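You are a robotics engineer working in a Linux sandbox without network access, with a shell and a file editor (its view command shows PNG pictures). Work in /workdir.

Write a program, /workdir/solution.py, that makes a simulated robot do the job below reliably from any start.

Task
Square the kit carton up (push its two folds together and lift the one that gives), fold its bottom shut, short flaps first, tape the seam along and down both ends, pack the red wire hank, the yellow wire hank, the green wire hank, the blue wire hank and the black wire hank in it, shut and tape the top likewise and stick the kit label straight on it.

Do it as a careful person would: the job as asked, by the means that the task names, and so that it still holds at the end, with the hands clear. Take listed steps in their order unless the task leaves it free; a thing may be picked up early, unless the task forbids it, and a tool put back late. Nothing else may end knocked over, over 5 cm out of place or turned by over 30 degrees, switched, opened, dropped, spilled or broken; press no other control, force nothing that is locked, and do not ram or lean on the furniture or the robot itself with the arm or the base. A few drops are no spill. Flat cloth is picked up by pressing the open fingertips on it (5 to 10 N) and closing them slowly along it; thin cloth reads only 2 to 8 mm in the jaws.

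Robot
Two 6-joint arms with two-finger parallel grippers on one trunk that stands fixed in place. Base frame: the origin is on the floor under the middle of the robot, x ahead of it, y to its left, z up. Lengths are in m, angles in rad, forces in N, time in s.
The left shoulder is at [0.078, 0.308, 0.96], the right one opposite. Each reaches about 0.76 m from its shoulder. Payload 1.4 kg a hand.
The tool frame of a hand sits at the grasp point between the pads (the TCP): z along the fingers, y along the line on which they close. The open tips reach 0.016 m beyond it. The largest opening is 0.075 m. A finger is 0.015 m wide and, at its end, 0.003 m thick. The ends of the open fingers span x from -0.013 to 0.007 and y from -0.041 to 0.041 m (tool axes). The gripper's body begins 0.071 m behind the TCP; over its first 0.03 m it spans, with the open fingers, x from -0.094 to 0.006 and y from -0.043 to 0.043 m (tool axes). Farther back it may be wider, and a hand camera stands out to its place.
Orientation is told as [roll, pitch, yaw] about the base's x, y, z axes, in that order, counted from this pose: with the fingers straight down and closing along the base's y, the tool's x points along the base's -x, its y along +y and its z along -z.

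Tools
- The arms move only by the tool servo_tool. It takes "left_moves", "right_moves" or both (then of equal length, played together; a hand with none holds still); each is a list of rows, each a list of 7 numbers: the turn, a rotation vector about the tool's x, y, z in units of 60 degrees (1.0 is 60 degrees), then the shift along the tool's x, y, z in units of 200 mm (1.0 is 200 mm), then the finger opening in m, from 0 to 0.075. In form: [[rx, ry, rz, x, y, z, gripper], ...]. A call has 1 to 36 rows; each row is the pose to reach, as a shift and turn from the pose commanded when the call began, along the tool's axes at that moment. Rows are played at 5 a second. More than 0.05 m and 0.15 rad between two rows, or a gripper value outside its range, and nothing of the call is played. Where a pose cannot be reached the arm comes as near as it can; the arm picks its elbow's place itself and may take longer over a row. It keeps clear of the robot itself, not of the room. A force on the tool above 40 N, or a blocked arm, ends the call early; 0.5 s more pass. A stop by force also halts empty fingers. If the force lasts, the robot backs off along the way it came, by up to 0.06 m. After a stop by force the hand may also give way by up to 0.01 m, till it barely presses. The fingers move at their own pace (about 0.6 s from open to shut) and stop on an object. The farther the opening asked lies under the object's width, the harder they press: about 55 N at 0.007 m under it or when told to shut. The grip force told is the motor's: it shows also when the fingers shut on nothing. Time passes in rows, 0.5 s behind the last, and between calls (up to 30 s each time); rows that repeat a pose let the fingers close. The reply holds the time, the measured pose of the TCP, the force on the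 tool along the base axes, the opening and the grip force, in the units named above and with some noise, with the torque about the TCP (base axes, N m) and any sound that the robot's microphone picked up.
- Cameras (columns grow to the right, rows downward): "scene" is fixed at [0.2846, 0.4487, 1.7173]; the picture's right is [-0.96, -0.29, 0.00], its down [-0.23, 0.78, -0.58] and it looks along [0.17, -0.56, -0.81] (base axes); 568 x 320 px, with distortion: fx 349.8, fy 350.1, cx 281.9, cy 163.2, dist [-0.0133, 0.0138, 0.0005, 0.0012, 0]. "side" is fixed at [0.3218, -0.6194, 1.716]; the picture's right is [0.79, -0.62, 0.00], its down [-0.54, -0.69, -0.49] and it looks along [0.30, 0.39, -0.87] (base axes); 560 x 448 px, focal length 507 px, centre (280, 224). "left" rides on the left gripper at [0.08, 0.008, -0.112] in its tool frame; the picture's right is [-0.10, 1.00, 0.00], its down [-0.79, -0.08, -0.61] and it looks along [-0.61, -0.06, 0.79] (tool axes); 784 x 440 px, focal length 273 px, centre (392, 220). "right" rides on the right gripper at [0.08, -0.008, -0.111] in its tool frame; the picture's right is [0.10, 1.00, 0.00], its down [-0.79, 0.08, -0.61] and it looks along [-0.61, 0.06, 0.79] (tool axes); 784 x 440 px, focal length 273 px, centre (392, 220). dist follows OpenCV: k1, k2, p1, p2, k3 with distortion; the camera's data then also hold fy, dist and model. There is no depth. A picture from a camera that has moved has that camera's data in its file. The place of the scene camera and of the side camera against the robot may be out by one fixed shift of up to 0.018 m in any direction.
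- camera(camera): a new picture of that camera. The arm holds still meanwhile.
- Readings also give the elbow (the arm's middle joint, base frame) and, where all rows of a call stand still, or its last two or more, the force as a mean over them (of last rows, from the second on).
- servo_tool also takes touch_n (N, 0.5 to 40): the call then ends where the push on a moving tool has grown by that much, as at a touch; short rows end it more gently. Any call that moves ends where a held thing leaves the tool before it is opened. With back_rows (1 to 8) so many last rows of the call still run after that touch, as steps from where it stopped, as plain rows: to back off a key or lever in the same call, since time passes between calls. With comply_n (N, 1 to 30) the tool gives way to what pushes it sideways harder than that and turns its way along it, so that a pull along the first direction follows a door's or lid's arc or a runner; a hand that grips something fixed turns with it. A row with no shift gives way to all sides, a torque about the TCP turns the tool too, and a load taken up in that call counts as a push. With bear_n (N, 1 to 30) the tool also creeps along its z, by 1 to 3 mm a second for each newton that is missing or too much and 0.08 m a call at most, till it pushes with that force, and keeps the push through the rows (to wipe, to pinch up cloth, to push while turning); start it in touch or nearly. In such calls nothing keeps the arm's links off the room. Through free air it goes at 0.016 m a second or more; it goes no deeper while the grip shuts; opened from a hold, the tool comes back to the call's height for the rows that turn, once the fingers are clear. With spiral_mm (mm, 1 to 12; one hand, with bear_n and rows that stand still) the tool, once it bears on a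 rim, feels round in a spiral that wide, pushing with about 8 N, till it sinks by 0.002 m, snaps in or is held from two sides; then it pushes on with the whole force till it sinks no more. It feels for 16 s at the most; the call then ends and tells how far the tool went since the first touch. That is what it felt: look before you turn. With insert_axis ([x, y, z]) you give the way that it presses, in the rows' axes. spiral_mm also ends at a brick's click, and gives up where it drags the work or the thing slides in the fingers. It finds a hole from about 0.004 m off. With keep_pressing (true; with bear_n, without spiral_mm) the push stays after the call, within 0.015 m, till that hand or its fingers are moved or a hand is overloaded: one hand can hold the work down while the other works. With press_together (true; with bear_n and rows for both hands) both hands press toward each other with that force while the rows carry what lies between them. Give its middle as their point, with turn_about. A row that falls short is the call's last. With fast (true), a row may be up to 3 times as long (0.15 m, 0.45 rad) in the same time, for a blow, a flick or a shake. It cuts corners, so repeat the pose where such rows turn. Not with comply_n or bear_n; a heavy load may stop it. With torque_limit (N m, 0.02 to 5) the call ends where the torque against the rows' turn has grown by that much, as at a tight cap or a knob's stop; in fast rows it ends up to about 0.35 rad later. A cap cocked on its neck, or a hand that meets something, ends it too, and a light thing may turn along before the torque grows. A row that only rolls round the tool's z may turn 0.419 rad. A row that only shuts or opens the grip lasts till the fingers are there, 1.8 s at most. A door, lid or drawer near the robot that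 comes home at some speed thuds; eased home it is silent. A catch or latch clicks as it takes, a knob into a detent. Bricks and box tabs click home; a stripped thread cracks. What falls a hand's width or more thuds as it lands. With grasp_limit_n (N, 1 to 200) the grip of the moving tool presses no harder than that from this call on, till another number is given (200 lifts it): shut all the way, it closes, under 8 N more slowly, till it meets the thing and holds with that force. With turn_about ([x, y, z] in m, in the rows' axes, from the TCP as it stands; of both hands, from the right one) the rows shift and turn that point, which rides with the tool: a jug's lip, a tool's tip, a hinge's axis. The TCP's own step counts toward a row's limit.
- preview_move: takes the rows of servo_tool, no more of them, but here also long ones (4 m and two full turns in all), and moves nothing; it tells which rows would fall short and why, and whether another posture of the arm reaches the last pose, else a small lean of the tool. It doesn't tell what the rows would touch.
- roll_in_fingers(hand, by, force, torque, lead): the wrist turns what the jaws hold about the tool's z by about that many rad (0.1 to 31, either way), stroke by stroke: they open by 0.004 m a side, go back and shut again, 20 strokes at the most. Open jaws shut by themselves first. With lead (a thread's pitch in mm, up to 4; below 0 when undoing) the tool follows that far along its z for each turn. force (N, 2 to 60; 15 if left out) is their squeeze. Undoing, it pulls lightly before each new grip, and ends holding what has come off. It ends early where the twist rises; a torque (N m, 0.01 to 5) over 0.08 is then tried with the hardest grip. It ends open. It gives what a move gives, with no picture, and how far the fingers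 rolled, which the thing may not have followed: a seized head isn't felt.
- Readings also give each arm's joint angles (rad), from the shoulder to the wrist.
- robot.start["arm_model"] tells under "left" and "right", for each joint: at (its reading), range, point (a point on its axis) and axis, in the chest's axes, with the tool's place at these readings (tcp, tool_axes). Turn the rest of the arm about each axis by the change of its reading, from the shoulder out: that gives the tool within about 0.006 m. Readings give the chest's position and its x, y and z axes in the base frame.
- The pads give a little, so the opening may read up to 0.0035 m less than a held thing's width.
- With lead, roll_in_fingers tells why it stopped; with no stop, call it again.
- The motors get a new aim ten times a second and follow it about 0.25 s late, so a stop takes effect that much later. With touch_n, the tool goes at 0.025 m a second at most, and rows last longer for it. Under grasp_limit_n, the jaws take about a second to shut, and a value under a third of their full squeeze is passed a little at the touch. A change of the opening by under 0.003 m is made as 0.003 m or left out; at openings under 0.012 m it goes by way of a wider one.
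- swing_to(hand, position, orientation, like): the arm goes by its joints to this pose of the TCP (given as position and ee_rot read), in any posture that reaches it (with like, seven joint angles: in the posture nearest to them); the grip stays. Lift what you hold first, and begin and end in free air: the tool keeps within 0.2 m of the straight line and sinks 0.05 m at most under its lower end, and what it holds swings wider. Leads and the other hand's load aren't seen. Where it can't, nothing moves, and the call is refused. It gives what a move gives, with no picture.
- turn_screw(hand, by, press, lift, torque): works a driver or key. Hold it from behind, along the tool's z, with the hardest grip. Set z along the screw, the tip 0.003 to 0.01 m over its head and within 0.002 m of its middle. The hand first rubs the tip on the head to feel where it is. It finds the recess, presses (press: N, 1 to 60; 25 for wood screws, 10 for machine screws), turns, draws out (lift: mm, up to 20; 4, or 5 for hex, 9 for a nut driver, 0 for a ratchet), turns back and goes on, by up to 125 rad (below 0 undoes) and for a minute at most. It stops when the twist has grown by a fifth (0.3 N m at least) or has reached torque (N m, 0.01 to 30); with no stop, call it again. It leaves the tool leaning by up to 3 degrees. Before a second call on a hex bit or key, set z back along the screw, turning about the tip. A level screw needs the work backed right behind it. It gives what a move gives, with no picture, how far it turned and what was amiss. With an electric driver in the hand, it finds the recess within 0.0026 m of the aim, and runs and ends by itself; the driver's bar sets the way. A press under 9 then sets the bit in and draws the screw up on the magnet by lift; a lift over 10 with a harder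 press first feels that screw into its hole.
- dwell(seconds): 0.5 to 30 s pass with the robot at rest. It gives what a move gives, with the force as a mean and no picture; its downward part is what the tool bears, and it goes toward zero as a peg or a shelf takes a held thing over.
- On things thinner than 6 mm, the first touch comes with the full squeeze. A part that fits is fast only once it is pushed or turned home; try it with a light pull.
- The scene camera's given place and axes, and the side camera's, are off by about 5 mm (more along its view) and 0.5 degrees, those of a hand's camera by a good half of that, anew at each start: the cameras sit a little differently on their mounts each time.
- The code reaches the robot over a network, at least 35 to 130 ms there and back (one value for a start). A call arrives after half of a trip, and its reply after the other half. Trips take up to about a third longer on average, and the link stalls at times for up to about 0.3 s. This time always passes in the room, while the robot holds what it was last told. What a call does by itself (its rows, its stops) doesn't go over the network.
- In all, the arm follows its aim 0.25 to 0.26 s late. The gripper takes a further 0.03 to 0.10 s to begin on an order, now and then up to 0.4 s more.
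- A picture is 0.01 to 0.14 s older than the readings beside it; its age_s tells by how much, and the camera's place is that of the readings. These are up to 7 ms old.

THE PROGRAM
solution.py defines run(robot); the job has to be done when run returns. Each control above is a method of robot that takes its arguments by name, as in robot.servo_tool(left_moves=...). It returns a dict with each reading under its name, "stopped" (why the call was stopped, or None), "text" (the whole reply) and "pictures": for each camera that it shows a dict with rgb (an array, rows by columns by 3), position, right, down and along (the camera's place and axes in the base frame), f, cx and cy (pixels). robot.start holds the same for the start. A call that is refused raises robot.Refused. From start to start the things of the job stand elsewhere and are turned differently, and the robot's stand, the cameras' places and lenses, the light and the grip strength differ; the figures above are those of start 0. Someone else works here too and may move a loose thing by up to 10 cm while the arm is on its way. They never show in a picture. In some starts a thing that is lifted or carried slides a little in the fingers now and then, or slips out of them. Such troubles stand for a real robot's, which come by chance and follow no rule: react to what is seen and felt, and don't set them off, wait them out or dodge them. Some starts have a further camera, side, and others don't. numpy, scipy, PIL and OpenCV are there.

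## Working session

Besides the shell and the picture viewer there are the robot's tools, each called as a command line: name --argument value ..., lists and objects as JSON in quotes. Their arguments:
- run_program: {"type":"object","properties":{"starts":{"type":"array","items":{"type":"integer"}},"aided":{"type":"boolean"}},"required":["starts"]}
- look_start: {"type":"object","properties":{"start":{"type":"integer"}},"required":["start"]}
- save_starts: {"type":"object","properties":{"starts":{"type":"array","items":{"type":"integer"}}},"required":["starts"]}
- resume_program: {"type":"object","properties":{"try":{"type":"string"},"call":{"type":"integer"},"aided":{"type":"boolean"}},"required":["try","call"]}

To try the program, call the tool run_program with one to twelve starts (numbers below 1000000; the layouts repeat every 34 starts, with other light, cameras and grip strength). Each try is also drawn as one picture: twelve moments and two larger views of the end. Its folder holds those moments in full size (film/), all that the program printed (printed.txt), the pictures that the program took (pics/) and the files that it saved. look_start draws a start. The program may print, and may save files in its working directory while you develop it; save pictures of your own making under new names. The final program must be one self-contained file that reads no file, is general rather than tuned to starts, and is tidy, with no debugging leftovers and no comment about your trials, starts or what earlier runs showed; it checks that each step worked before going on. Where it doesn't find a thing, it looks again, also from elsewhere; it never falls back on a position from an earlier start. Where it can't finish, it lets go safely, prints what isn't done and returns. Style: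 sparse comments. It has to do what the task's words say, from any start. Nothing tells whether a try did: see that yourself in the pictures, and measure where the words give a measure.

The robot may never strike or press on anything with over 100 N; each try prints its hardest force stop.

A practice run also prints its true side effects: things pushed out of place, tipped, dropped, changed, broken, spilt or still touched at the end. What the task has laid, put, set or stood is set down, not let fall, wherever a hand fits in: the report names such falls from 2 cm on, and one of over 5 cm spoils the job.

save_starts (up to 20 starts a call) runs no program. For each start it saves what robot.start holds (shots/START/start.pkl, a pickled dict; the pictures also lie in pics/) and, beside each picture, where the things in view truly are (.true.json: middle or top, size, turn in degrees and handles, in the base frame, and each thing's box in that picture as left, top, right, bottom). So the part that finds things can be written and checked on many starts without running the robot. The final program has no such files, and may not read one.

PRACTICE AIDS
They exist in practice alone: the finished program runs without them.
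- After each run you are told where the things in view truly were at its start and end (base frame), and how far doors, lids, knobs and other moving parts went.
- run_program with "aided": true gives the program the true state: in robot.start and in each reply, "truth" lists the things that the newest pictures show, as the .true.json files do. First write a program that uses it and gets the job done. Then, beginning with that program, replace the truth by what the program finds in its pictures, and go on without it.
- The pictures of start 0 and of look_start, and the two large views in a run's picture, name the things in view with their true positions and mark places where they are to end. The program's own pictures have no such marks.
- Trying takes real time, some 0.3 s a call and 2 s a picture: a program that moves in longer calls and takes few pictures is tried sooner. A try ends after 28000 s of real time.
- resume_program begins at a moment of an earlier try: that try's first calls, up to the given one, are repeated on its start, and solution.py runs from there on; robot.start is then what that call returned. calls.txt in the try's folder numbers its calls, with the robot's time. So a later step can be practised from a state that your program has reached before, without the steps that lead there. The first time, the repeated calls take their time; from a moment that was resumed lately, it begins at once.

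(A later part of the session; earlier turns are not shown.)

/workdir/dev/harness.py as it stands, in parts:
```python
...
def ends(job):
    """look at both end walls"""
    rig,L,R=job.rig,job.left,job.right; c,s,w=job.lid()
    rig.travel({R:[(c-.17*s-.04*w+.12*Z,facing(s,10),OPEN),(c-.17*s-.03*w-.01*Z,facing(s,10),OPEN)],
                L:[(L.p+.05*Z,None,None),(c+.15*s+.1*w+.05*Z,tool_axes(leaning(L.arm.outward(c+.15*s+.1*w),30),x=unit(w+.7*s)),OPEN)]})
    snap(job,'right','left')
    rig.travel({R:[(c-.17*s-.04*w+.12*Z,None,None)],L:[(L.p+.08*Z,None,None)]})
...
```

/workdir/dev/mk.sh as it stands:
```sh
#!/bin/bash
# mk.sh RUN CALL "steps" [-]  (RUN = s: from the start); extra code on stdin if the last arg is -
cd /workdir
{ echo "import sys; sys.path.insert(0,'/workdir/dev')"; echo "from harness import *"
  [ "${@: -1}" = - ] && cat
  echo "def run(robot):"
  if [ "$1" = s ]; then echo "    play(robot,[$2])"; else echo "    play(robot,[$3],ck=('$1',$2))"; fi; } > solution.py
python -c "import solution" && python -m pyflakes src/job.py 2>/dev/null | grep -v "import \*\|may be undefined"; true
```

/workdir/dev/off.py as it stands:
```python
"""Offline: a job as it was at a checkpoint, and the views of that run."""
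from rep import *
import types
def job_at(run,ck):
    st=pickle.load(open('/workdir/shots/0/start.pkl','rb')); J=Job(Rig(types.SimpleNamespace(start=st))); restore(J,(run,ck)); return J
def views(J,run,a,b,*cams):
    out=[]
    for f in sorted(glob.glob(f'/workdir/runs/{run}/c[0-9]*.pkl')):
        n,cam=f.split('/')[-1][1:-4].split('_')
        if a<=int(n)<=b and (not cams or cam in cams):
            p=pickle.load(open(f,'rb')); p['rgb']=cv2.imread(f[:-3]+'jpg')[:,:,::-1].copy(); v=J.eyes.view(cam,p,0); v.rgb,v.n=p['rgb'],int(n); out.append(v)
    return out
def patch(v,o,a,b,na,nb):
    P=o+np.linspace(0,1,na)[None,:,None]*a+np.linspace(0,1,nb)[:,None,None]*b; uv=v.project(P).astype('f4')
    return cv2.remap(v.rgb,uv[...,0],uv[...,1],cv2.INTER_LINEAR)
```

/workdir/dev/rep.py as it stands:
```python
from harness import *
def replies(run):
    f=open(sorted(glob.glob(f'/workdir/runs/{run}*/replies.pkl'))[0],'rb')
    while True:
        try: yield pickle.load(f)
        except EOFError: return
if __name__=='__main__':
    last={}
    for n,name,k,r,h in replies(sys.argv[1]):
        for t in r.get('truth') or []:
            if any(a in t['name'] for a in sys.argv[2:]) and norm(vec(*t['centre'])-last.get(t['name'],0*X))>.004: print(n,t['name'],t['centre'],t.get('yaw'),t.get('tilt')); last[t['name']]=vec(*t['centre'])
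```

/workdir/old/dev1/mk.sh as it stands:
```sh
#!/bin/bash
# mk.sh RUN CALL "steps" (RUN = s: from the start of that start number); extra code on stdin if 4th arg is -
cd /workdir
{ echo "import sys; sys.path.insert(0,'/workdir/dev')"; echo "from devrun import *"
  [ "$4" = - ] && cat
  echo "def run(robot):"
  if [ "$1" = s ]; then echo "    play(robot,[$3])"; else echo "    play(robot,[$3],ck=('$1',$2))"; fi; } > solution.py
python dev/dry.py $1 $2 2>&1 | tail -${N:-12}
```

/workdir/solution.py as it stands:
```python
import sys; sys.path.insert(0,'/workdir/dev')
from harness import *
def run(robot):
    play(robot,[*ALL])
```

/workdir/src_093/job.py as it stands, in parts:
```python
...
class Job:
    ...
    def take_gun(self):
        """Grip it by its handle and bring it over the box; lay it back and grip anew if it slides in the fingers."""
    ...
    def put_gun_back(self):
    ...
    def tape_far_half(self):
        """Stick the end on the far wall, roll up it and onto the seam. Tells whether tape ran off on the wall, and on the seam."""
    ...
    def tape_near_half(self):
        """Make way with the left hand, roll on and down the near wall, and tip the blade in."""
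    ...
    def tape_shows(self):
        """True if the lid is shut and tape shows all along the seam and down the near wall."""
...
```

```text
truly, at the start (base frame, m): kit carton middle [0.496, -0.238, 0.742], turned -96.0 degrees; wire hank middle [0.415, 0.016, 0.753], turned -38.0 degrees; kit carton inside top [0.456, -0.234, 0.813], turned -96.0 degrees; wire hank middle [0.547, 0.068, 0.753], turned 117.0 degrees; wire hank middle [0.573, 0.193, 0.753], turned 134.0 degrees; wire hank middle [0.406, -0.084, 0.753], turned 91.0 degrees; wire hank middle [0.514, -0.045, 0.753], turned 134.0 degrees; kit label middle [0.702, 0.046, 0.815], turned -111.0 degrees; kit carton left bottom flap middle [0.422, -0.2, 0.748], turned to 0.0 degrees (shut 90.0, open 0.0); kit carton front bottom flap middle [0.415, -0.229, 0.742], turned to 0.0 degrees (shut 90.0, open 0.0); kit carton left wall middle [0.499, -0.208, 0.748], turned to 2.0 degrees (shut 90.0, open 0.0); kit carton back bottom flap middle [0.4, -0.368, 0.751], turned to 0.0 degrees (shut 90.0, open 0.0); tote middle [0.568, 0.597, 0.782], turned -90.0 degrees; kit carton back wall middle [0.481, -0.377, 0.751], turned to 178.0 degrees (shut 90.0, open 0.0); kit carton left top flap middle [0.576, -0.216, 0.748], turned to 0.0 degrees (shut 90.0, open 0.0); kit carton front top flap middle [0.576, -0.246, 0.742], turned to 0.0 degrees (shut 90.0, open 0.0)
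truly, at the end (base frame, m): kit carton middle [0.425, -0.068, 0.787], turned 20.0 degrees; kit label middle [0.444, -0.108, 0.835], turned -71.0 degrees; kit carton left top flap middle [0.388, -0.158, 0.828], turned to 91.9 degrees (shut 90.0, open 0.0); kit carton left wall middle [0.354, -0.171, 0.787], turned to 89.8 degrees (shut 90.0, open 0.0); kit carton back top flap middle [0.462, -0.17, 0.833], turned to 90.3 degrees (shut 90.0, open 0.0); kit carton back wall middle [0.475, -0.203, 0.787], turned to 90.2 degrees (shut 90.0, open 0.0); kit carton front top flap middle [0.438, -0.102, 0.833], turned to 90.4 degrees (shut 90.0, open 0.0); kit carton right top flap middle [0.512, -0.113, 0.827], turned to 93.3 degrees (shut 90.0, open 0.0)
truly, parts that move: kit carton left bottom flap turns from 90 (shut) to 0 (open) degrees: 0 at the start, 0 to 155.8 on the way, 89.7 at the end; kit carton front bottom flap turns from 90 (shut) to 0 (open) degrees: 0 at the start, -0.5 to 90.5 on the way, 90 at the end; kit carton left wall turns from 90 (shut) to 0 (open) degrees: 2 at the start, 2 to 98.5 on the way, 89.8 at the end; kit carton back bottom flap turns from 90 (shut) to 0 (open) degrees: 0 at the start, -23.8 to 90.6 on the way, 90 at the end; kit carton back wall turns from 90 (shut) to 0 (open) degrees: 178 at the start, 45 to 178 on the way, 90.2 at the end; kit carton left top flap turns from 90 (shut) to 0 (open) degrees: 0 at the start, 0 to 155.3 on the way, 91.9 at the end; kit carton front top flap turns from 90 (shut) to 0 (open) degrees: 0 at the start, -1.5 to 90.7 on the way, 90.4 at the end; kit carton back top flap turns from 90 (shut) to 0 (open) degrees: 0 at the start, -2.4 to 90.7 on the way, 90.3 at the end

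start 59: the program ran to its end; ended at 435 s after 351 calls; force stops 0; side effects: kit carton back bottom is still touched; picture: runs/093_start59/film.png
truly, at the start (base frame, m): kit carton middle [0.438, -0.191, 0.742], turned -7.0 degrees; wire hank middle [0.418, 0.115, 0.753], turned 180.0 degrees; kit carton inside top [0.433, -0.23, 0.813], turned -7.0 degrees; wire hank middle [0.366, 0.201, 0.753], turned -122.0 degrees; wire hank middle [0.463, 0.35, 0.753], turned -90.0 degrees; wire hank middle [0.526, 0.115, 0.753], turned 62.0 degrees; wire hank middle [0.504, 0.256, 0.753], turned 106.0 degrees; kit label middle [0.601, 0.268, 0.815], turned -115.0 degrees; kit carton left top flap middle [0.418, -0.11, 0.748], turned to 0.0 degrees (shut 90.0, open 0.0); kit carton left wall middle [0.408, -0.187, 0.748], turned to 2.0 degrees (shut 90.0, open 0.0); kit carton front top flap middle [0.449, -0.11, 0.742], turned to 0.0 degrees (shut 90.0, open 0.0); kit carton left bottom flap middle [0.398, -0.264, 0.748], turned to 0.0 degrees (shut 90.0, open 0.0); kit carton front bottom flap middle [0.427, -0.272, 0.742], turned to 0.0 degrees (shut 90.0, open 0.0); kit carton back top flap middle [0.587, -0.128, 0.751], turned to 0.0 degrees (shut 90.0, open 0.0); kit carton back wall middle [0.577, -0.209, 0.751], turned to 178.0 degrees (shut 90.0, open 0.0); kit carton right top flap middle [0.617, -0.136, 0.744], turned to -0.0 degrees (shut 90.0, open 0.0)
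truly, at the end (base frame, m): kit carton middle [0.458, -0.05, 0.856], turned -177.0 degrees; wire hank middle [0.418, 0.115, 0.753], turned 180.0 degrees; kit carton inside top [0.461, -0.122, 0.896], turned -177.0 degrees; wire hank middle [0.366, 0.201, 0.753], turned -122.0 degrees; wire hank middle [0.463, 0.35, 0.753], turned -90.0 degrees; wire hank middle [0.526, 0.115, 0.753], turned 62.0 degrees; wire hank middle [0.504, 0.256, 0.753], turned 106.0 degrees; kit label middle [0.601, 0.268, 0.815], turned -115.0 degrees; kit carton right bottom flap middle [0.397, -0.124, 0.898], turned to 90.0 degrees (shut 90.0, open 0.0); kit carton right wall middle [0.361, -0.127, 0.856], turned to 91.5 degrees (shut 90.0, open 0.0); kit carton back bottom flap middle [0.466, -0.158, 0.902], turned to 90.3 degrees (shut 90.0, open 0.0); kit carton front bottom flap middle [0.459, -0.086, 0.902], turned to 90.2 degrees (shut 90.0, open 0.0); kit carton back wall middle [0.468, -0.194, 0.856], turned to 88.5 degrees (shut 90.0, open 0.0); kit carton right top flap middle [0.361, -0.127, 0.779], turned to -0.0 degrees (shut 90.0, open 0.0); kit carton left bottom flap middle [0.529, -0.12, 0.897], turned to 92.2 degrees (shut 90.0, open 0.0); kit carton back top flap middle [0.468, -0.193, 0.775], turned to 1.7 degrees (shut 90.0, open 0.0)
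truly, parts that move: kit carton left top flap turns from 90 (shut) to 0 (open) degrees: 0 at the start, 0 to 0.4 on the way, 0.2 at the end; kit carton left wall turns from 90 (shut) to 0 (open) degrees: 2 at the start, 2 to 100.3 on the way, 91.5 at the end; kit carton front top flap turns from 90 (shut) to 0 (open) degrees: 0 at the start, 0 to 1.8 on the way, 1.8 at the end; kit carton left bottom flap turns from 90 (shut) to 0 (open) degrees: 0 at the start, 0 to 155.9 on the way, 92.2 at the end; kit carton front bottom flap turns from 90 (shut) to 0 (open) degrees: 0 at the start, -3.8 to 90.4 on the way, 90.2 at the end; kit carton back top flap turns from 90 (shut) to 0 (open) degrees: 0 at the start, 0 to 2.1 on the way, 1.7 at the end; kit carton back wall turns from 90 (shut) to 0 (open) degrees: 178 at the start, 45 to 178 on the way, 88.5 at the end; kit carton right top flap turns from 90 (shut) to 0 (open) degrees: -0 at the start, -0 to -0 on the way, -0 at the end
FAILED Failed('the tape gun cannot be gripped')

start 36: the program ran to its end; ended at 584 s after 377 calls; force stops 0; side effects: kit carton back bottom is still touched; picture: runs/093_start36/film.png
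truly, at the start (base frame, m): kit carton middle [0.487, -0.207, 0.742], turned -104.0 degrees; wire hank middle [0.39, 0.002, 0.753], turned -91.0 degrees; kit carton inside top [0.448, -0.198, 0.813], turned -104.0 degrees; wire hank middle [0.41, 0.098, 0.753], turned -86.0 degrees; wire hank middle [0.482, 0.223, 0.753], turned 19.0 degrees; wire hank middle [0.514, 0.056, 0.753], turned 88.0 degrees; wire hank middle [0.358, 0.187, 0.753], turned -45.0 degrees; kit label middle [0.622, 0.119, 0.815], turned -83.0 degrees; kit carton left bottom flap middle [0.419, -0.159, 0.748], turned to 0.0 degrees (shut 90.0, open 0.0); kit carton front bottom flap middle [0.408, -0.187, 0.742], turned to 0.0 degrees (shut 90.0, open 0.0); kit carton left wall middle [0.494, -0.178, 0.748], turned to 2.0 degrees (shut 90.0, open 0.0); kit carton back bottom flap middle [0.374, -0.323, 0.751], turned to 0.0 degrees (shut 90.0, open 0.0); kit carton right bottom flap middle [0.37, -0.353, 0.744], turned to -0.0 degrees (shut 90.0, open 0.0); kit carton back wall middle [0.453, -0.343, 0.751], turned to 178.0 degrees (shut 90.0, open 0.0); kit carton left top flap middle [0.569, -0.197, 0.748], turned to 0.0 degrees (shut 90.0, open 0.0); kit carton front top flap middle [0.566, -0.227, 0.742], turned to 0.0 degrees (shut 90.0, open 0.0)
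truly, at the end (base frame, m): kit carton middle [0.456, -0.058, 0.856], turned -177.0 degrees; wire hank middle [0.341, 0.048, 0.753], turned -151.0 degrees; kit carton inside top [0.46, -0.13, 0.896], turned -177.0 degrees; wire hank middle [0.41, 0.098, 0.753], turned -86.0 degrees; wire hank middle [0.482, 0.223, 0.753], turned 19.0 degrees; wire hank middle [0.514, 0.056, 0.753], turned 88.0 degrees; wire hank middle [0.358, 0.187, 0.753], turned -45.0 degrees; kit label middle [0.622, 0.119, 0.815], turned -83.0 degrees; kit carton right bottom flap middle [0.395, -0.133, 0.897], turned to 91.9 degrees (shut 90.0, open 0.0); kit carton right wall middle [0.359, -0.135, 0.856], turned to 90.8 degrees (shut 90.0, open 0.0); kit carton back bottom flap middle [0.464, -0.166, 0.902], turned to 90.4 degrees (shut 90.0, open 0.0); kit carton front bottom flap middle [0.458, -0.094, 0.902], turned to 90.3 degrees (shut 90.0, open 0.0); kit carton back wall middle [0.466, -0.202, 0.856], turned to 89.2 degrees (shut 90.0, open 0.0); kit carton right top flap middle [0.359, -0.135, 0.779], turned to 0.0 degrees (shut 90.0, open 0.0); kit carton left bottom flap middle [0.527, -0.127, 0.896], turned to 94.2 degrees (shut 90.0, open 0.0); kit carton back top flap middle [0.466, -0.201, 0.775], turned to 1.4 degrees (shut 90.0, open 0.0)
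truly, parts that move: kit carton left bottom flap turns from 90 (shut) to 0 (open) degrees: 0 at the start, 0 to 159.1 on the way, 94.2 at the end; kit carton front bottom flap turns from 90 (shut) to 0 (open) degrees: 0 at the start, 0 to 90.5 on the way, 90.3 at the end; kit carton left wall turns from 90 (shut) to 0 (open) degrees: 2 at the start, 2 to 99.1 on the way, 90.8 at the end; kit carton back bottom flap turns from 90 (shut) to 0 (open) degrees: 0 at the start, -20.9 to 90.7 on the way, 90.4 at the end; kit carton right bottom flap turns from 90 (shut) to 0 (open) degrees: -0 at the start, -0 to 155 on the way, 91.9 at the end; kit carton back wall turns from 90 (shut) to 0 (open) degrees: 178 at the start, 45 to 178 on the way, 89.2 at the end; kit carton left top flap turns from 90 (shut) to 0 (open) degrees: 0 at the start, 0 to 0 on the way, 0 at the end; kit carton front top flap turns from 90 (shut) to 0 (open) degrees: 0 at the start, -0.3 to 2 on the way, 1.6 at the end
FAILED Failed('the tape does not lie as it should')

start 37: the program ran to its end; ended at 98 s after 54 calls; force stops 0; side effects: none; picture: runs/093_start37/film.png
truly, at the start (base frame, m): kit carton middle [0.485, -0.277, 0.742], turned -57.0 degrees; wire hank middle [0.402, -0.073, 0.753], turned -22.0 degrees; kit carton inside top [0.452, -0.298, 0.813], turned -57.0 degrees; wire hank middle [0.43, 0.107, 0.753], turned -36.0 degrees; wire hank middle [0.642, 0.151, 0.753], turned 54.0 degrees; wire hank middle [0.525, 0.229, 0.753], turned 86.0 degrees; wire hank middle [0.505, 0.007, 0.753], turned 0.0 degrees; kit label middle [0.631, -0.012, 0.815], turned -65.0 degrees; kit carton left bottom flap middle [0.404, -0.294, 0.748], turned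 to 0.0 degrees (shut 90.0, open 0.0); kit carton left wall middle [0.469, -0.252, 0.748], turned to 2.0 degrees (shut 90.0, open 0.0); kit carton front bottom flap middle [0.417, -0.321, 0.742], turned to 0.0 degrees (shut 90.0, open 0.0); kit carton left top flap middle [0.533, -0.209, 0.748], turned to 0.0 degrees (shut 90.0, open 0.0); kit carton front top flap middle [0.553, -0.232, 0.742], turned to 0.0 degrees (shut 90.0, open 0.0); label feeder middle [0.666, 0.003, 0.777], turned -65.0 degrees; kit carton back bottom flap middle [0.494, -0.438, 0.751], turned to 0.0 degrees (shut 90.0, open 0.0); kit carton back wall middle [0.562, -0.394, 0.751], turned to 178.0 degrees (shut 90.0, open 0.0)
truly, at the end (base frame, m): kit carton middle [0.485, -0.277, 0.742], turned -57.0 degrees; wire hank middle [0.402, -0.073, 0.753], turned -22.0 degrees; kit carton inside top [0.452, -0.298, 0.813], turned -57.0 degrees; wire hank middle [0.43, 0.107, 0.753], turned -36.0 degrees; wire hank middle [0.642, 0.151, 0.753], turned 54.0 degrees; wire hank middle [0.525, 0.229, 0.753], turned 86.0 degrees; wire hank middle [0.505, 0.007, 0.753], turned 0.0 degrees; kit label middle [0.631, -0.012, 0.815], turned -65.0 degrees; kit carton left bottom flap middle [0.404, -0.294, 0.748], turned to 0.0 degrees (shut 90.0, open 0.0); kit carton front bottom flap middle [0.417, -0.321, 0.742], turned to 0.0 degrees (shut 90.0, open 0.0); kit carton left wall middle [0.469, -0.252, 0.748], turned to 2.0 degrees (shut 90.0, open 0.0); kit carton back bottom flap middle [0.494, -0.438, 0.751], turned to 0.0 degrees (shut 90.0, open 0.0); kit carton left top flap middle [0.533, -0.209, 0.748], turned to 0.0 degrees (shut 90.0, open 0.0); kit carton front top flap middle [0.553, -0.232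, 0.742], turned to 0.0 degrees (shut 90.0, open 0.0); kit carton back wall middle [0.562, -0.394, 0.751], turned to 178.0 degrees (shut 90.0, open 0.0); kit carton back top flap middle [0.63, -0.349, 0.751], turned to 0.0 degrees (shut 90.0, open 0.0)
truly, parts that move: kit carton left bottom flap turns from 90 (shut) to 0 (open) degrees: 0 at the start, 0 to 0 on the way, 0 at the end; kit carton left wall turns from 90 (shut) to 0 (open) degrees: 2 at the start, 2 to 2 on the way, 2 at the end; kit carton front bottom flap turns from 90 (shut) to 0 (open) degrees: 0 at the start, 0 to 0 on the way, 0 at the end; kit carton left top flap turns from 90 (shut) to 0 (open) degrees: 0 at the start, 0 to 0 on the way, 0 at the end; kit carton front top flap turns from 90 (shut) to 0 (open) degrees: 0 at the start, 0 to 0 on the way, 0 at the end; kit carton back bottom flap turns from 90 (shut) to 0 (open) degrees: 0 at the start, 0 to 0 on the way, 0 at the end; kit carton back wall turns from 90 (shut) to 0 (open) degrees: 178 at the start, 178 to 178 on the way, 178 at the end; kit carton back top flap turns from 90 (shut) to 0 (open) degrees: 0 at the start, 0 to 0 on the way, 0 at the end
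FAILED Failed('carton, tape gun and label are not all to be seen')

start 38: the program ran to its end; ended at 644 s after 420 calls; force stops 0; side effects: kit carton back bottom is still touched; picture: runs/093_start38/film.png
truly, at the start (base frame, m): kit carton middle [0.462, -0.29, 0.742], turned -45.0 degrees; wire hank middle [0.407, -0.079, 0.753], turned 27.0 degrees; kit carton inside top [0.434, -0.318, 0.813], turned -45.0 degrees; wire hank middle [0.444, 0.227, 0.753], turned -97.0 degrees; wire hank middle [0.391, 0.09, 0.753], turned -174.0 degrees; wire hank middle [0.501, -0.073, 0.753], turned 118.0 degrees; wire hank middle [0.58, 0.136, 0.753], turned -47.0 degrees; kit label middle [0.623, -0.007, 0.815], turned -92.0 degrees; kit carton left bottom flap middle [0.386, -0.324, 0.748], turned to 0.0 degrees (shut 90.0, open 0.0); kit carton left wall middle [0.441, -0.269, 0.748], turned to 2.0 degrees (shut 90.0, open 0.0); kit carton front bottom flap middle [0.405, -0.348, 0.742], turned to 0.0 degrees (shut 90.0, open 0.0); kit carton left top flap middle [0.496, -0.214, 0.748], turned to 0.0 degrees (shut 90.0, open 0.0); kit carton front top flap middle [0.52, -0.233, 0.742], turned to 0.0 degrees (shut 90.0, open 0.0); kit carton back wall middle [0.561, -0.389, 0.751], turned to 178.0 degrees (shut 90.0, open 0.0); kit carton back bottom flap middle [0.504, -0.447, 0.751], turned to 0.0 degrees (shut 90.0, open 0.0); kit carton back top flap middle [0.619, -0.332, 0.751], turned to 0.0 degrees (shut 90.0, open 0.0)
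truly, at the end (base frame, m): kit carton middle [0.468, -0.066, 0.856], turned -179.0 degrees; wire hank middle [0.335, 0.176, 0.753], turned 37.0 degrees; kit carton inside top [0.469, -0.138, 0.896], turned -179.0 degrees; wire hank middle [0.444, 0.227, 0.753], turned -97.0 degrees; wire hank middle [0.391, 0.09, 0.753], turned -174.0 degrees; wire hank middle [0.478, 0.067, 0.753], turned 114.0 degrees; wire hank middle [0.58, 0.136, 0.753], turned -47.0 degrees; kit label middle [0.623, -0.007, 0.815], turned -92.0 degrees; kit carton right bottom flap middle [0.405, -0.138, 0.897], turned to 91.7 degrees (shut 90.0, open 0.0); kit carton right wall middle [0.369, -0.14, 0.856], turned to 91.5 degrees (shut 90.0, open 0.0); kit carton front bottom flap middle [0.468, -0.102, 0.902], turned to 90.1 degrees (shut 90.0, open 0.0); kit carton back bottom flap middle [0.474, -0.174, 0.902], turned to 90.4 degrees (shut 90.0, open 0.0); kit carton back wall middle [0.475, -0.21, 0.856], turned to 88.5 degrees (shut 90.0, open 0.0); kit carton right top flap middle [0.369, -0.14, 0.779], turned to -0.0 degrees (shut 90.0, open 0.0); kit carton left bottom flap middle [0.537, -0.137, 0.896], turned to 94.1 degrees (shut 90.0, open 0.0); kit carton back top flap middle [0.475, -0.209, 0.775], turned to 1.4 degrees (shut 90.0, open 0.0)
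truly, parts that move: kit carton left bottom flap turns from 90 (shut) to 0 (open) degrees: 0 at the start, 0 to 158.6 on the way, 94.1 at the end; kit carton left wall turns from 90 (shut) to 0 (open) degrees: 2 at the start, 2 to 135 on the way, 91.5 at the end; kit carton front bottom flap turns from 90 (shut) to 0 (open) degrees: 0 at the start, 0 to 90.5 on the way, 90.1 at the end; kit carton left top flap turns from 90 (shut) to 0 (open) degrees: 0 at the start, 0 to 0.3 on the way, 0.3 at the end; kit carton front top flap turns from 90 (shut) to 0 (open) degrees: 0 at the start, -0.1 to 1.3 on the way, 1.1 at the end; kit carton back wall turns from 90 (shut) to 0 (open) degrees: 178 at the start, 45 to 178 on the way, 88.5 at the end; kit carton back bottom flap turns from 90 (shut) to 0 (open) degrees: 0 at the start, -21.4 to 90.6 on the way, 90.4 at the end; kit carton back top flap turns from 90 (shut) to 0 (open) degrees: 0 at the start, -0.5 to 2.1 on the way, 1.4 at the end
FAILED Failed('the tape does not lie as it should')

start 39: the program ran to its end; ended at 906 s after 611 calls; force stops 0; side effects: none; picture: runs/093_start39/film.png
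truly, at the start (base frame, m): kit carton middle [0.473, -0.216, 0.742], turned 4.0 degrees; wire hank middle [0.325, -0.068, 0.753], turned 101.0 degrees; kit carton inside top [0.476, -0.256, 0.813], turned 4.0 degrees; wire hank middle [0.473, 0.167, 0.753], turned -79.0 degrees; wire hank middle [0.382, 0.076, 0.753], turned -159.0 degrees; wire hank middle [0.496, -0.003, 0.753], turned -133.0 degrees; wire hank middle [0.333, 0.187, 0.753], turned 129.0 degrees; kit label middle [0.587, 0.063, 0.815], turned -98.0 degrees; kit carton left wall middle [0.443, -0.218, 0.748], turned to 2.0 degrees (shut 90.0, open 0.0); kit carton left top flap middle [0.438, -0.141, 0.748], turned to 0.0 degrees (shut 90.0, open 0.0); kit carton left bottom flap middle [0.448, -0.296, 0.748], turned to 0.0 degrees (shut 90.0, open 0.0); kit carton front top flap middle [0.468, -0.135, 0.742], turned to 0.0 degrees (shut 90.0, open 0.0); kit carton front bottom flap middle [0.478, -0.298, 0.742], turned to 0.0 degrees (shut 90.0, open 0.0); tote middle [0.468, 0.647, 0.782], turned -90.0 degrees; kit carton back wall middle [0.613, -0.208, 0.751], turned to 178.0 degrees (shut 90.0, open 0.0); kit carton back top flap middle [0.608, -0.126, 0.751], turned to 0.0 degrees (shut 90.0, open 0.0)
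truly, at the end (base frame, m): kit carton middle [0.437, -0.071, 0.787], turned 11.0 degrees; kit label middle [0.456, -0.168, 0.835], turned -79.0 degrees; kit carton left top flap middle [0.385, -0.154, 0.829], turned to 90.5 degrees (shut 90.0, open 0.0); kit carton left wall middle [0.35, -0.16, 0.787], turned to 90.1 degrees (shut 90.0, open 0.0); kit carton back top flap middle [0.456, -0.177, 0.833], turned to 90.3 degrees (shut 90.0, open 0.0); kit carton back wall middle [0.463, -0.212, 0.787], turned to 89.9 degrees (shut 90.0, open 0.0); kit carton front top flap middle [0.443, -0.106, 0.833], turned to 90.2 degrees (shut 90.0, open 0.0); kit carton right top flap middle [0.515, -0.129, 0.827], turned to 93.6 degrees (shut 90.0, open 0.0); red tape gun middle [0.461, -0.515, 0.769], turned 27.0 degrees; kit carton right wall middle [0.55, -0.123, 0.787], turned to 90.1 degrees (shut 90.0, open 0.0); tote middle [0.468, 0.647, 0.782], turned -90.0 degrees
truly, parts that move: kit carton left wall turns from 90 (shut) to 0 (open) degrees: 2 at the start, 2 to 100.1 on the way, 90.1 at the end; kit carton left top flap turns from 90 (shut) to 0 (open) degrees: 0 at the start, 0 to 152.3 on the way, 90.5 at the end; kit carton left bottom flap turns from 90 (shut) to 0 (open) degrees: 0 at the start, 0 to 156.6 on the way, 89.7 at the end; kit carton front top flap turns from 90 (shut) to 0 (open) degrees: 0 at the start, -0.1 to 90.6 on the way, 90.2 at the end; kit carton front bottom flap turns from 90 (shut) to 0 (open) degrees: 0 at the start, -2.9 to 90.4 on the way, 90 at the end; kit carton back wall turns from 90 (shut) to 0 (open) degrees: 178 at the start, 45 to 178 on the way, 89.9 at the end; kit carton back top flap turns from 90 (shut) to 0 (open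) degrees: 0 at the start, -2.4 to 90.6 on the way, 90.3 at the end; kit carton right top flap turns from 90 (shut) to 0 (open) degrees: -0 at the start, -15.6 to 158.1 on the way, 93.6 at the end
```

```bash
cd /workdir/dev; python t61.py 093_start36 093_start38 2>&1 | cut -c1-220 | head -60
```

```text
93.36  113,2,-61/18 91,-2,16/25 59,-4,-0/24r 31,-1,-1/27r -3,3,-1/31r -41,4,-2/37rr -83,5,-2/45r -141,3,-11/47r -119,4,-39/48r -119,4,-60/48 -119,3,-82/48 -121,3,-73/37s
93.36  115,1,-63/18 90,-7,14/25 61,-9,-0/24rr 37,-2,-1/28r 2,-4,-1/31r -37,2,-1/38r -78,3,-2/45rr -135,3,-9/47r -120,4,-44/47r -119,4,-63/47 -120,3,-86/47 -121,2,-74/37s
93.36  114,-0,-60/18 89,-1,17/25 57,-6,-0/25r 32,-2,-1/28r 4,-0,-1/32r -33,-0,-1/38r -75,1,-1/46rr -131,-0,-7/48r -119,3,-40/47r -119,2,-61/47 -119,2,-81/47r -121,-3,-74/37s
93.36  114,-2,-60/18 86,-2,16/25 51,-6,-0/23r 29,-3,-1/27r 0,-0,-1/31r -38,-2,-2/37rr -79,-1,-1/46r -135,0,-5/48r -119,-1,-37/48r -119,1,-56/48 -120,0,-80/48 -120,-4,-73/37s
93.38  114,3,-58/18 92,2,19/25 59,-5,-0/24r 35,-3,-1/28r -0,-0,-1/31r -38,1,-0/38rr -82,1,-2/45r -138,1,-5/48r -117,2,-36/48r -117,-0,-57/48 -116,-1,-78/48 -119,-6,-73/37s
93.38  114,-3,-60/18 94,-3,15/25 59,-9,-0/24rr 34,-2,-1/27r -1,-1,-1/31r -38,-1,-1/38rr -81,1,-3/45r -140,-0,-9/47r -117,2,-39/48r -118,0,-59/48 -117,-1,-81/48 -119,-2,-73/37s
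93.38  117,2,-60/18 93,-3,18/25 58,-6,-0/24r 30,-2,-1/27r 0,-2,-1/31r -40,0,-2/37rr -81,-1,-2/45r -141,1,-8/47r -119,7,-34/49r -120,5,-54/48 -118,3,-77/49 -121,-4,-74/37s
93.38  116,2,-65/18 97,0,13/25 68,-2,-0/25r 44,1,-0/29r 11,1,-1/33r -27,1,-2/39r -69,0,-1/46r -133,5,-10/47r -118,2,-46/47r -119,5,-65/46r -118,4,-86/47 -122,5,-75/37s
```

```bash
cd /workdir/dev; python t61.py 093_start56 093_start43 093_start17 093_start39 093_start55 093_start0 091_start35 091_start49 091_start18 091_start24 2>&1 | cut -c1-110 | head -60; cat t61.py
```

```text
91.18  115,-5,-64/18 88,-5,14/26r 41,-5,-1/25r 18,-5,-1/28r -39,1,-2/37rr -88,0,-3/45r -149,2,-11/47r -120,-12
91.18  112,-5,-64/18 87,6,18/26r 37,-0,-1/25r 13,-1,-1/28r -42,3,-2/36rr -91,4,-4/44rr -149,5,-7/46 -120,-13,-
91.24  111,-1,-64/17 90,-3,13/25r 48,-1,-1/26r 18,3,-1/29r -36,3,-2/37rr -83,5,-2/46rr -147,7,-12/46r -121,-4,
91.24  113,-8,-63/18 87,4,15/26rsr 36,7,-1/24r 10,4,-1/28r -42,4,-3/36rr -87,7,-4/45r -145,9,-7/47r -120,-10,-
91.35  112,1,-68/17 92,1,14/25r 49,5,-0/25r 22,6,-0/28r -32,12,-1/37rr -80,12,-2/45rr -143,13,-10/47r -121,7,-
91.35  114,1,-63/18 93,5,11/26rsr 47,9,-2/25r 17,9,-2/28r -35,11,-2/37rr -82,8,-2/45rr -143,13,-7/47r -119,-5,
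91.35  114,6,-55/18 87,13,16/25r 37,10,-1/24r 12,7,-2/28r -40,7,-2/36rr -86,5,-3/45r -145,7,-8/46r -119,-6,-45
91.49  111,-2,-58/18 86,-5,20/25r 37,-5,-0/24r 10,-2,-1/28r -47,2,-1/36rr -92,6,-1/45rr -156,4,-9/46 -120,-6,-
91.49  110,-6,-60/17r 84,4,23/26sr 32,-0,-1/23r 2,-2,-2/26r -48,2,-2/35rr -98,1,-4/43rr -151,5,-4/47 -121,-15,
93.17  113,-2,-59/18 89,-4,19/25r 52,-7,-1/23sr 28,-2,-1/26r -8,0,-1/30r -45,3,-1/37r -88,2,-3/44rr -146,-0,-1
93.17  111,-4,-58/17 92,4,19/25r 49,3,-2/22sr 27,2,-2/26r -9,0,-2/30r -45,3,-2/36r -84,2,-2/45r -137,3,-3/48r 
93.39  113,-7,-64/18 90,-11,14/25 61,-11,-0/25r 36,-7,-1/28r 1,-0,-1/33r -37,6,-2/39r -81,7,-2/46rr -142,3,-18
93.39  115,3,-63/18 93,-8,15/26r 62,-12,-0/25srr 41,-8,-1/29r 7,-6,-1/33r -33,0,-1/39r -76,2,-2/46rr -140,3,-1
93.39  112,-3,-61/18 89,8,16/26r 55,5,-1/24r 31,4,-1/28r -2,1,-2/32r -41,3,-3/38rr -80,2,-2/46r -140,4,-11/47r
93.43  116,-0,-60/18 92,-1,17/25r 58,-7,-0/24sr 34,-2,-1/28r -1,-2,-1/31r -40,1,-2/37rr -83,1,-2/45r -143,-1,-
93.43  110,0,-50/18 91,4,21/25r 53,-0,3/23r 29,-0,2/27r -6,-0,2/31rr -45,0,0/37r -87,-0,-0/45r -139,6,-1/48r -
93.55  114,10,-57/18 93,1,17/27 60,-0,-0/25r 34,3,-1/28r 0,4,-1/32r -37,4,-1/39rr -82,5,-2/46r -139,7,-6/48r -
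93.55  115,4,-65/17 91,4,13/25 58,1,-0/25rr 37,2,-0/28r 5,3,-1/33r -35,5,-2/38r -79,6,-2/46rr -137,1,-9/48r -1
93.55  114,7,-66/18 93,-1,12/26 66,-4,-0/25r 41,-3,-1/29r 7,0,-2/33r -32,5,-1/39r -76,6,-2/46rr -133,3,-8/48r 
93.55  116,3,-68/18 94,3,10/26 64,1,-0/26r 43,0,-1/30r 9,1,-2/33r -27,2,-1/39r -72,3,-2/46rr -131,6,-10/48r -1
93.56  111,0,-56/18 87,-3,16/25 56,-6,-0/24r 30,-1,-1/27r -4,-1,-1/31r -46,5,-2/37rr -88,3,-2/45r -144,-1,-9/4
93.56  113,0,-62/18 91,-8,17/25r 60,-10,-0/25srr 35,-4,-1/28r -1,-2,-1/31r -40,-0,-1/38rr -84,1,-3/45r -139,2,
93.56  113,-3,-61/17 92,4,19/25r 51,1,-1/22sr 29,0,-2/27rr -4,-1,-1/31r -42,1,-2/37rr -83,2,-3/45r -138,4,-6/4
from rep import *
# true roller place against the true box in each roll call: along,aside,up/tilt/yaw + sounds
for run in sorted(sum((glob.glob(f'/workdir/runs/{r}*') for r in sys.argv[1:]),[])):
    run=run.split('/')[-1]
    log={int(l.split()[0][1:]):l.split()[2] for l in open(f'/workdir/runs/{run}/log.txt') if l.startswith('#') and len(l.split())>2}
    o=''; hg=None; box=None
    for n,name,k,r,H in replies(run):
        tr=r.get('truth') or []; g=[t for t in tr if 'gun' in t['name']]; box=([t for t in tr if t['name']=='kit carton'] or [box])[0]
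        if log.get(n,'').startswith('let_go_of') and o: print(run[1:].replace('_start','.'),o); o=''
        if not log.get(n,'').startswith('roll:'): continue
        snd=''.join(w[0] for w in re.findall('rip|snap|thud',str(r.get('heard',''))))
        if not g: o+=' ?'+snd; continue
        t=g[0]; h=H['right']; G=h['rot']@on_handle().T; c=vec(*t['centre']); d=unit(c-vec(*t['handles'][0])); m=G@unit(vec(.0345+.0565,.017,0))
        G=exp_rot(cross(m,d))@G; ro=c+G@(ROLLER-vec(-.0345,-.008,.029)); a=rad(box['yaw']); s=az(a)*np.sign(np.cos(a)); w=cross(Z,s)
        up=box['centre'][2]<.82; b=min((vec(*box['centre'])+k_*.0715*w for k_ in (1,-1)),key=lambda p:abs((p-ro)@w)); b[2]=TABLE+HIGH+.005+(0 if up else FLAP-.003)+.012
        x=(ro-b)*1000; o+=f' {x@s:.0f},{x@w:.0f},{x[2]:.0f}/{np.degrees(np.arctan2(G[:,0]@s,-G[2,0])):.0f}{snd}'
```

```bash
cd /workdir/dev; grep -n "cover" ../runs/093_start{36,38,55,0,56,43,17,39}/log.txt; sed -n '/def tape_far_half/,/def tape_near_half/p' ../src_091/job.py; sed -n '/def tape_seam/,/def tape_shows/p' ../src_091/job.py
```

```text
../runs/093_start36/log.txt:260:cover 1.0 0.2757811
../runs/093_start36/log.txt:335:cover 1.0 0.32415712
../runs/093_start36/log.txt:408:cover 1.0 0.30036762
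../runs/093_start36/log.txt:484:cover 1.0 0.2909433
../runs/093_start38/log.txt:303:cover 1.0 0.31801617
../runs/093_start38/log.txt:379:cover 1.0 0.29849073
../runs/093_start38/log.txt:456:cover 1.0 0.3152355
../runs/093_start38/log.txt:532:cover 1.0 0.29951566
../runs/093_start55/log.txt:243:cover 1.0 0.27318984
../runs/093_start55/log.txt:318:cover 1.0 0.25236642
../runs/093_start55/log.txt:393:cover 1.0 0.30366993
../runs/093_start55/log.txt:493:cover 1.0 0.29358357
../runs/093_start56/log.txt:275:cover 1.0 0.36109483
../runs/093_start56/log.txt:352:cover 1.0 0.35430914
../runs/093_start56/log.txt:696:cover 0.947 0.30935726
../runs/093_start43/log.txt:259:cover 1.0 0.32360366
../runs/093_start43/log.txt:560:cover 1.0 0.21042806
../runs/093_start17/log.txt:311:cover 0.947 0.37825528
../runs/093_start17/log.txt:618:cover 0.947 0.3118357
../runs/093_start39/log.txt:346:cover 1.0 0.28987116
../runs/093_start39/log.txt:420:cover 1.0 0.29867715
../runs/093_start39/log.txt:707:cover 1.0 0.24263248
```

```bash
cd /workdir; diff src_091/job.py src/job.py | sed -n '1,200p' | grep -v "^---" | grep -A60 "def roller_pose\|def roll\|def tape" | head -130
```

```text
<     def tape(self):
<         """Stick the end on the far wall, roll up it, along the seam and down the near wall, and tip the blade in."""
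<         rig, L, R = self.rig, self.left, self.right
<         s, trim = self.lid()[1], 0
< 
<         def roll(*poses, **options):
<             nonlocal trim
<             rig.heard = ''
<             rig.move({R: [self.roller_pose(*pose, aside=trim) for pose in poses]}, **{'step': 0.008, **options})
<             print('roller', self.roller())
<             trim = np.clip(trim - 0.5 * self.roller()[1], -0.012, 0.012)
<             return rig.heard
< 
<         def brace(force):
<             if not rig.go(L, push=force * s - 11 * Z):
<                 rig.go(L, push=-8 * Z)
>     def roll(self, *poses, **options):
>         """Move the roller through these poses and steer it back toward the seam; gives what was heard."""
>         self.rig.heard = ''
>         self.rig.move({self.right: [self.roller_pose(*pose) for pose in poses]}, **{'step': 0.008, **options})
>         print('roller', self.roller())
>         self.trim = np.clip(self.trim - 0.5 * self.roller()[1], -0.012, 0.012)
>         return self.rig.heard
> 
>     def tape_far_half(self):
>         """Stick the end on the far wall, roll up it and onto the seam. Tells whether tape ran off on the wall, and on the seam."""
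>         rig, L, R, s = self.rig, self.left, self.right, self.lid()[1]
>         self.trim = 0
650c673
<         brace(4)
>         self.hold_down(0.35)
652,655c675,678
<         roll((0.112, -0.066, 17), (0.112, -0.066, 17, 0, -5), step=0.006, hold=3)
<         stuck = 'rip' in roll((0.112, -0.025, 20, -2, -5), (0.112, -0.018, 21, -2), (0.115, 0.012, 25), (0.09, 0.012, 25))
<         roll((0.085, 0, 25, 7, -1), (0.06, 0, 27, 7, -2))
<         roll((0.03, 0, 30, 7, -2))
>         wall = self.roll((0.112, -0.066, 17), (0.112, -0.066, 17, 0, -4, -0.002), step=0.006, hold=3)
>         wall += self.roll((0.112, -0.025, 20, -2, -4), (0.112, -0.018, 21, -2), (0.115, 0.012, 25), (0.09, 0.012, 25))
>         seam = self.roll((0.088, 0.003, 25, 3, 0, 0.002), (0.085, 0, 25, 7, -1, 0.002), (0.07, 0, 26, 7, -2))
>         seam += self.roll((0.045, 0, 29, 7, -2), (0.042, 0, 29, 7, 0))
657,662c680,692
<         rig.move({L: [self.bar(-0.055, -0.015, 0.022), self.bar(-0.06, 0.05, 0.022), self.bar(-0.06, 0.05, 0.004), self.bar(-0.06, 0.05, 0, 12)]}, step=0.015)
<         roll((-0.025, 0, 38, 7, -2))
<         roll((-0.075, 0, 46, 7, -2))
<         roll((-0.095, 0, 49, 4, -2), (-0.127, 0.002, 50, 0, -2))
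<         edge = -0.127
<         while self.roller()[0] > -0.121 and edge > -0.15:
>         return 'rip' in wall, 'rip' in seam
> 
>     def tape_near_half(self):
>         """Make way with the left hand, roll on and down the near wall, and tip the blade in."""
>         rig, L, R = self.rig, self.left, self.right
>         rig.move({L: [self.bar(-0.015, 0.022), self.bar(0.05, 0.022), self.bar(0.05, 0.004), self.bar(0.05, 0, 3)]}, step=0.015)
>         self.hold_down()
>         self.roll((0.01, 0, 33, 7, -2))
>         self.roll((-0.03, 0, 39, 7, -2))
>         self.roll((-0.075, 0, 46, 7, -2))
>         edge = -0.125
>         self.roll((-0.095, 0, 49, 4, -2), (edge, 0.002, 50, 0, -1.5))
>         while self.roller()[0] > -0.124 and edge > -0.15:
664,669c694,703
<             roll((edge, 0.002, 50, 0, -2))
<         brace(-3)
<         roll((edge + 0.003, -0.03, 50, 2, -1), (-0.112, -0.036, 50, 2, 1), (-0.112, -0.04, 50, 1, 5))
<         roll((-0.112, -0.078, 50, 2, 5))
<         cut = roll((-0.112, -0.078, 38, 0, 4), swing=0.04, hold=2).count('snap')
<         rig.move({R: [self.roller_pose(-0.135, -0.072, 38), self.roller_pose(-0.135, 0.03, 30)]}, step=0.02)
>             self.roll((edge, 0.002, 50, 0, -1.5))
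>         self.hold_down(-0.3)
>         self.trim = 0
>         self.roll((edge + 0.003, -0.022, 50, 2, -1), (-0.112, -0.026, 50, 2, 1, 0.003), (-0.112, -0.028, 50, 1, 4, 0.008))
>         for up in (-0.046, -0.068):
>             self.roll((-0.112, up, 50, 2, 4, 0.008))
>         for tilt in (38, 33, 28):
>             if 'snap' in self.roll((-0.112, -0.068, tilt, 0, 4, -0.006), swing=0.04, hold=2):
>                 break
>         rig.move({R: [self.roller_pose(-0.135, -0.062, 38), self.roller_pose(-0.135, 0.03, 30)]}, step=0.02)
671,672d704
<         print('heard', stuck, cut)
<         return stuck and cut
692,693c724,726
<         rig, eyes, L = self.rig, self.eyes, self.left
<         for _ in range(3):
>         rig, eyes, L, R = self.rig, self.eyes, self.left, self.right
>         anchored = False
>         for _ in range(4):
695c728,735
<             sounded_right = self.tape()
>             on_wall, on_seam = self.tape_far_half()
>             anchored |= on_wall
>             if not on_seam:
>                 rig.move({R: [self.roller_pose(0.06, 0.04, 28)]}, step=0.02)
>                 self.put_gun_back()
>                 eyes.see_carton(eyes.carton, most=0.35)
>                 continue
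>             self.tape_near_half()
697c737
<             if self.tape_shows() and sounded_right:
>             if self.tape_shows() and anchored:
699c739
<             self.fly({self.right: self.home(self.right)})
>             self.fly({R: self.home(R)})
701,702c741,743
<                 self.fly({L: self.bar(-0.055, -0.015, 0.06)}, self.hinge_height() + 0.08)
<                 rig.move({L: [self.bar(-0.055, -0.015, 0.005), self.bar(-0.055, -0.015, 0, 11.5)]}, step=0.015)
```

```bash
cd /workdir/dev; for r in 093_start36 091_start35; do n=$(grep -n "roll:" ../runs/$r/log.txt | head -1 | cut -d: -f1); sed -n "$((n-6)),$((n+8))p" ../runs/$r/log.txt | cut -c1-200; echo; done
```

```text
#166 cam right
slid [ 1. -2.] [-0.097 -0.026  0.026] 39.678
#167 cam scene
#168 t245.6 tape_far_half:671  R[0.568 -0.146 1.051] F[-18. 4. -9.] o0.0217 e[1 2 -3][1 1 0]
#169 t246.7 tape_far_half:672  R[0.566 -0.146 1.052] F[12. -0. -4.] o0.0217 e[-1 2 -2][0 0 0]
#170 t247.7 hold_down:554  L[0.404 -0.14 0.909] F[-4. 5. 10.] o0.0 e[6 4 -5][-1 0 1]
#171 t249.9 roll:662  R[0.549 -0.147 1.056] F[16. -0. -2.] o0.0217 e[0 2 2][0 0 0]  | C[0.468, -0.073, 0.856] yaw177.0 tilt90
roller [ 0.114  0.    -0.064]
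#172 t253.9 roll:662  R[0.5 -0.145 1.129] F[15. -4. 2.] o0.0217 e[1 -1 3][1 0 0]  | KTF=2 RBF=93 C[0.464, -0.072, 0.856] yaw178.0 tilt90
roller [0.091 0.001 0.015]
#173 t256.1 roll:662  R[0.472 -0.145 1.112] F[6. -0. 4.] o0.0217 e[-4 -2 -1][0 2 -1] {'heard': 'rip'}  | FBF=90
roller [ 0.059 -0.004 -0.003]
#174 t258.2 roll:662  R[0.434 -0.14 1.109] F[5. -4. 6.] o0.0217 e[-4 -1 -1][0 2 -1] {'heard': 'rip'}
roller [ 0.032 -0.    -0.003]
#175 t261.2 tape_near_half:685  L[0.397 -0.076 0.912] F[-2. -0. 7.] o0.0 e[-2 0 -2][0 0 0]

slid 2.817
#168 cam scene
#169 t231.5 tape:648  R[0.583 -0.126 1.044] F[-19. 3. -10.] o0.022 e[-2 3 -8][0 1 0]
#170 t232.5 tape:649  R[0.586 -0.13 1.058] F[-20. 3. -11.] o0.022 e[2 -1 6][0 0 0]  | C[0.479, -0.058, 0.856] yaw180.0 tilt90
#171 t233.4 tape:649  R[0.586 -0.13 1.047] F[22. -1. 1.] o0.022 e[1 -1 -5][0 0 0]
#172 t234.4 brace:646  L[0.426 -0.131 0.91 ] F[-4. 2. 13.] o0.0 e[9 1 -5][0 -1 2]
#173 t236.6 roll:640  R[0.567 -0.127 1.052] F[16. -2. -3.] o0.022 e[0 1 0][0 1 -1]
roller [ 0.11   0.002 -0.066]
#174 t240.6 roll:640  R[0.519 -0.127 1.129] F[15. -5. 3.] o0.022 e[2 0 5][0 0 0] {'heard': 'rip'}  | RW=90 C[0.474, -0.058, 0.856] yaw180.0 tilt90
roller [0.093 0.001 0.017]
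#175 t242.6 roll:640  R[0.475 -0.124 1.112] F[10. -3. 7.] o0.022 e[-5 2 1][0 2 0] {'heard': 'rip'}  | FBF=90
roller [ 0.048  0.001 -0.001]
#176 t244.6 roll:640  R[0.436 -0.122 1.109] F[10. -3. 6.] o0.022 e[-4 3 1][1 2 0] {'heard': 'rip'}
roller [ 0.019  0.002 -0.001]
#177 t248.1 tape:657  L[0.414 -0.063 0.911] F[-0. 2. 16.] o0.0 e[-1 -1 -4][-1 0 -1]  | FTF=-2
```

```bash
cd /workdir/dev; python sum.py 093 | cut -c1-260; cat t57.py; ls ../runs/093_start36/ck*
```

```text
093_start0: {survey .744} G201 [.   .02] L154 [.07 .03] [1x s859 m6]@18 clear_hanks@93 square_up STOP#136:squeeze_open:368 [5x s167 m9]@150 stand_up [3x s161 m3]@171 fold_short [2x s137 m8]@192 fold_long [4x s134 m11]@227 seal G35 [.03 .21] G20 [.16 .3 ] G23 [

093_start17: {survey .841} G125 [.   .03] L114 [.1  .01] [1x s834 m0]@18 clear_hanks@74 square_up STOP#102:squeeze_open:368 [3x s161 m5]@116 stand_up [3x s106 m3]@137 fold_short [2x s127 m7]@158 fold_long [4x s92 m7]@193 seal G52 [.02 .12] {cover .947 .3782552

093_start36: {survey .841} G257 [.   .05] L94 [.11 .05] [1x s821 m3]@18 clear_hanks@34 square_up STOP#63:squeeze_open:368 [3x s168 m6]@77 stand_up [3x s109 m4]@100 fold_short [2x s137 m4]@119 fold_long [4x s115 m16]@153 seal G65 [.01 .17] {cover 1.0 .2757811} 

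093_start37: {survey .712} G208 [.   .04] L108 [.36 .02] {survey .735} G87 [.   .03] L81 [.42 .02] {survey .792} G150 [.02 .03] L61 [.39 .03] {kin.Failed: carton, tape gun and label are not all to be seen} [3x s609 m0] t 97 

093_start38: {survey .769} G187 [.   .05] L145 [.07 .01] [1x s885 m2]@18 clear_hanks@54 square_up STOP#95:squeeze_open:368 [5x s145 m9]@111 stand_up [3x s122 m9]@132 fold_short [2x s129 m3]@151 fold_long [4x s141 m21]@188 seal G56 [.   .19] {cover 1.0 .3180161

093_start39: {survey .725} G251 [.   .03] L175 [.07 .03] [1x s1099 m0]@18 clear_hanks@65 square_up [9x s176 m8]@148 stand_up [3x s160 m12]@169 fold_short [2x s149 m6]@189 fold_long [4x s119 m14]@225 seal G57 [.02 .14] {cover 1.0 .28987116} G54 [.02 .14] {cover

093_start43: {survey .687} G280 [.07 .04] L192 [.06 .02] [1x s1004 m2]@18 clear_hanks@35 square_up [3x s187 m6]@77 stand_up [3x s152 m9]@98 fold_short [2x s134 m4]@118 fold_long [4x s91 m15]@153 seal G48 [.16 .14] {cover 1.0 .32360366} [1x s165 m8]@198 tip_ove

093_start44: {survey .728} G281 [.   .03] L253 [.11 .02] [1x s823 m1]@18 clear_hanks@51 square_up [9x s159 m8]@137 stand_up [3x s144 m12]@158 fold_short [2x s141 m12]@177 fold_long {kin.Failed: the box cannot be set in its place} [22x s60 m21] t 448 

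093_start55: {survey .763} G172 [.   .06] L114 [.13 .04] [1x s830 m0]@18 clear_hanks@18 square_up STOP#46:squeeze_open:368 [3x s152 m2]@62 stand_up [3x s100 m10]@83 fold_short [2x s113 m10]@104 fold_long [4x s75 m10]@139 seal G37 [.   .22] {cover 1.0 .27318984

093_start56: {survey .823} G183 [.   .03] L102 [.06 .04] [1x s835 m1]@18 clear_hanks@48 square_up [3x s168 m8]@91 stand_up [3x s126 m7]@114 fold_short [2x s134 m11]@133 fold_long [4x s133 m12]@167 seal G47 [.   .17] {cover 1.0 .36109483} G46 [.01 .2 ] {cover 1

093_start59: {survey .67} G281 [.   .05] L128 [.11 .08] [1x s1015 m0]@18 clear_hanks@18 square_up [5x s148 m4]@74 stand_up [3x s95 m8]@96 fold_short [2x s114 m7]@116 fold_long [4x s78 m11]@153 seal G46 [.   .15] {cover 1.0 .2845037} G50 [.  .1] STOP#246:put_gu

093_start66: {survey .79} G163 [.   .04] L166 [.08 .03] [1x s804 m1]@18 clear_hanks@68 square_up STOP#90:slide_flat:316 [27x s170 m5]@279 stand_up [3x s177 m7]@300 fold_short [2x s172 m6]@319 fold_long {kin.Failed: the long flaps cannot be shut} [22x s66 m40] 

from off import *
# t57.py RUN:k ... : right and left pictures at the k-th tape check
ims=[]
for a in sys.argv[1:]:
    run,k=a.split(':'); L=open(f'/workdir/runs/{run}/log.txt').read().split('\n'); i=[i for i,l in enumerate(L) if l.startswith('cover')][int(k)]
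    n=[int(l.split()[0][1:]) for l in L[:i] if l.startswith('#')][-1]; st=[float(x) for x in re.findall(r'-?\d+\.\d*',L[i-1])][:3]; up='upright' in L[i-1]
    J=job_at(run,18); J.eyes.carton=Carton('upright' if up else 'inverted',st,rad(st[2])); c,s,w=J.lid()
    v=views(J,run,n-3,n,'right')[-1]; a1=patch(v,c-.1*s+.075*w+.03*Z,-.15*w,-.14*Z,240,224)
    v=views(J,run,n-3,n,'left')[-1]; a2=patch(v,c+.125*s+.075*w,-.15*w,-.25*s,240,330)
    im=np.vstack([(np.clip(x/np.percentile(x,95),0,1.1)**.7*230).astype('u1') for x in (a2,a1)]); cv2.putText(im,a[4:],(14,14),0,.5,(255,255,0),1); ims.append(im)
cv2.imwrite('/workdir/out/a.png',np.hstack(ims)[:,:,::-1])
../runs/093_start36/ck100.pkl
../runs/093_start36/ck119.pkl
../runs/093_start36/ck153.pkl
../runs/093_start36/ck18.pkl
../runs/093_start36/ck34.pkl
../runs/093_start36/ck77.pkl
```

```bash
cd /workdir; cat >> dev/harness.py <<'E'
def one_pass(job):
    job.take_gun(); print('HEARD',job.tape_far_half()); job.tape_near_half(); job.put_gun_back(); job.tape_shows(); ends(job)
E
dev/mk.sh 093_start36 153 "one_pass"
```

```text
(no output)
```

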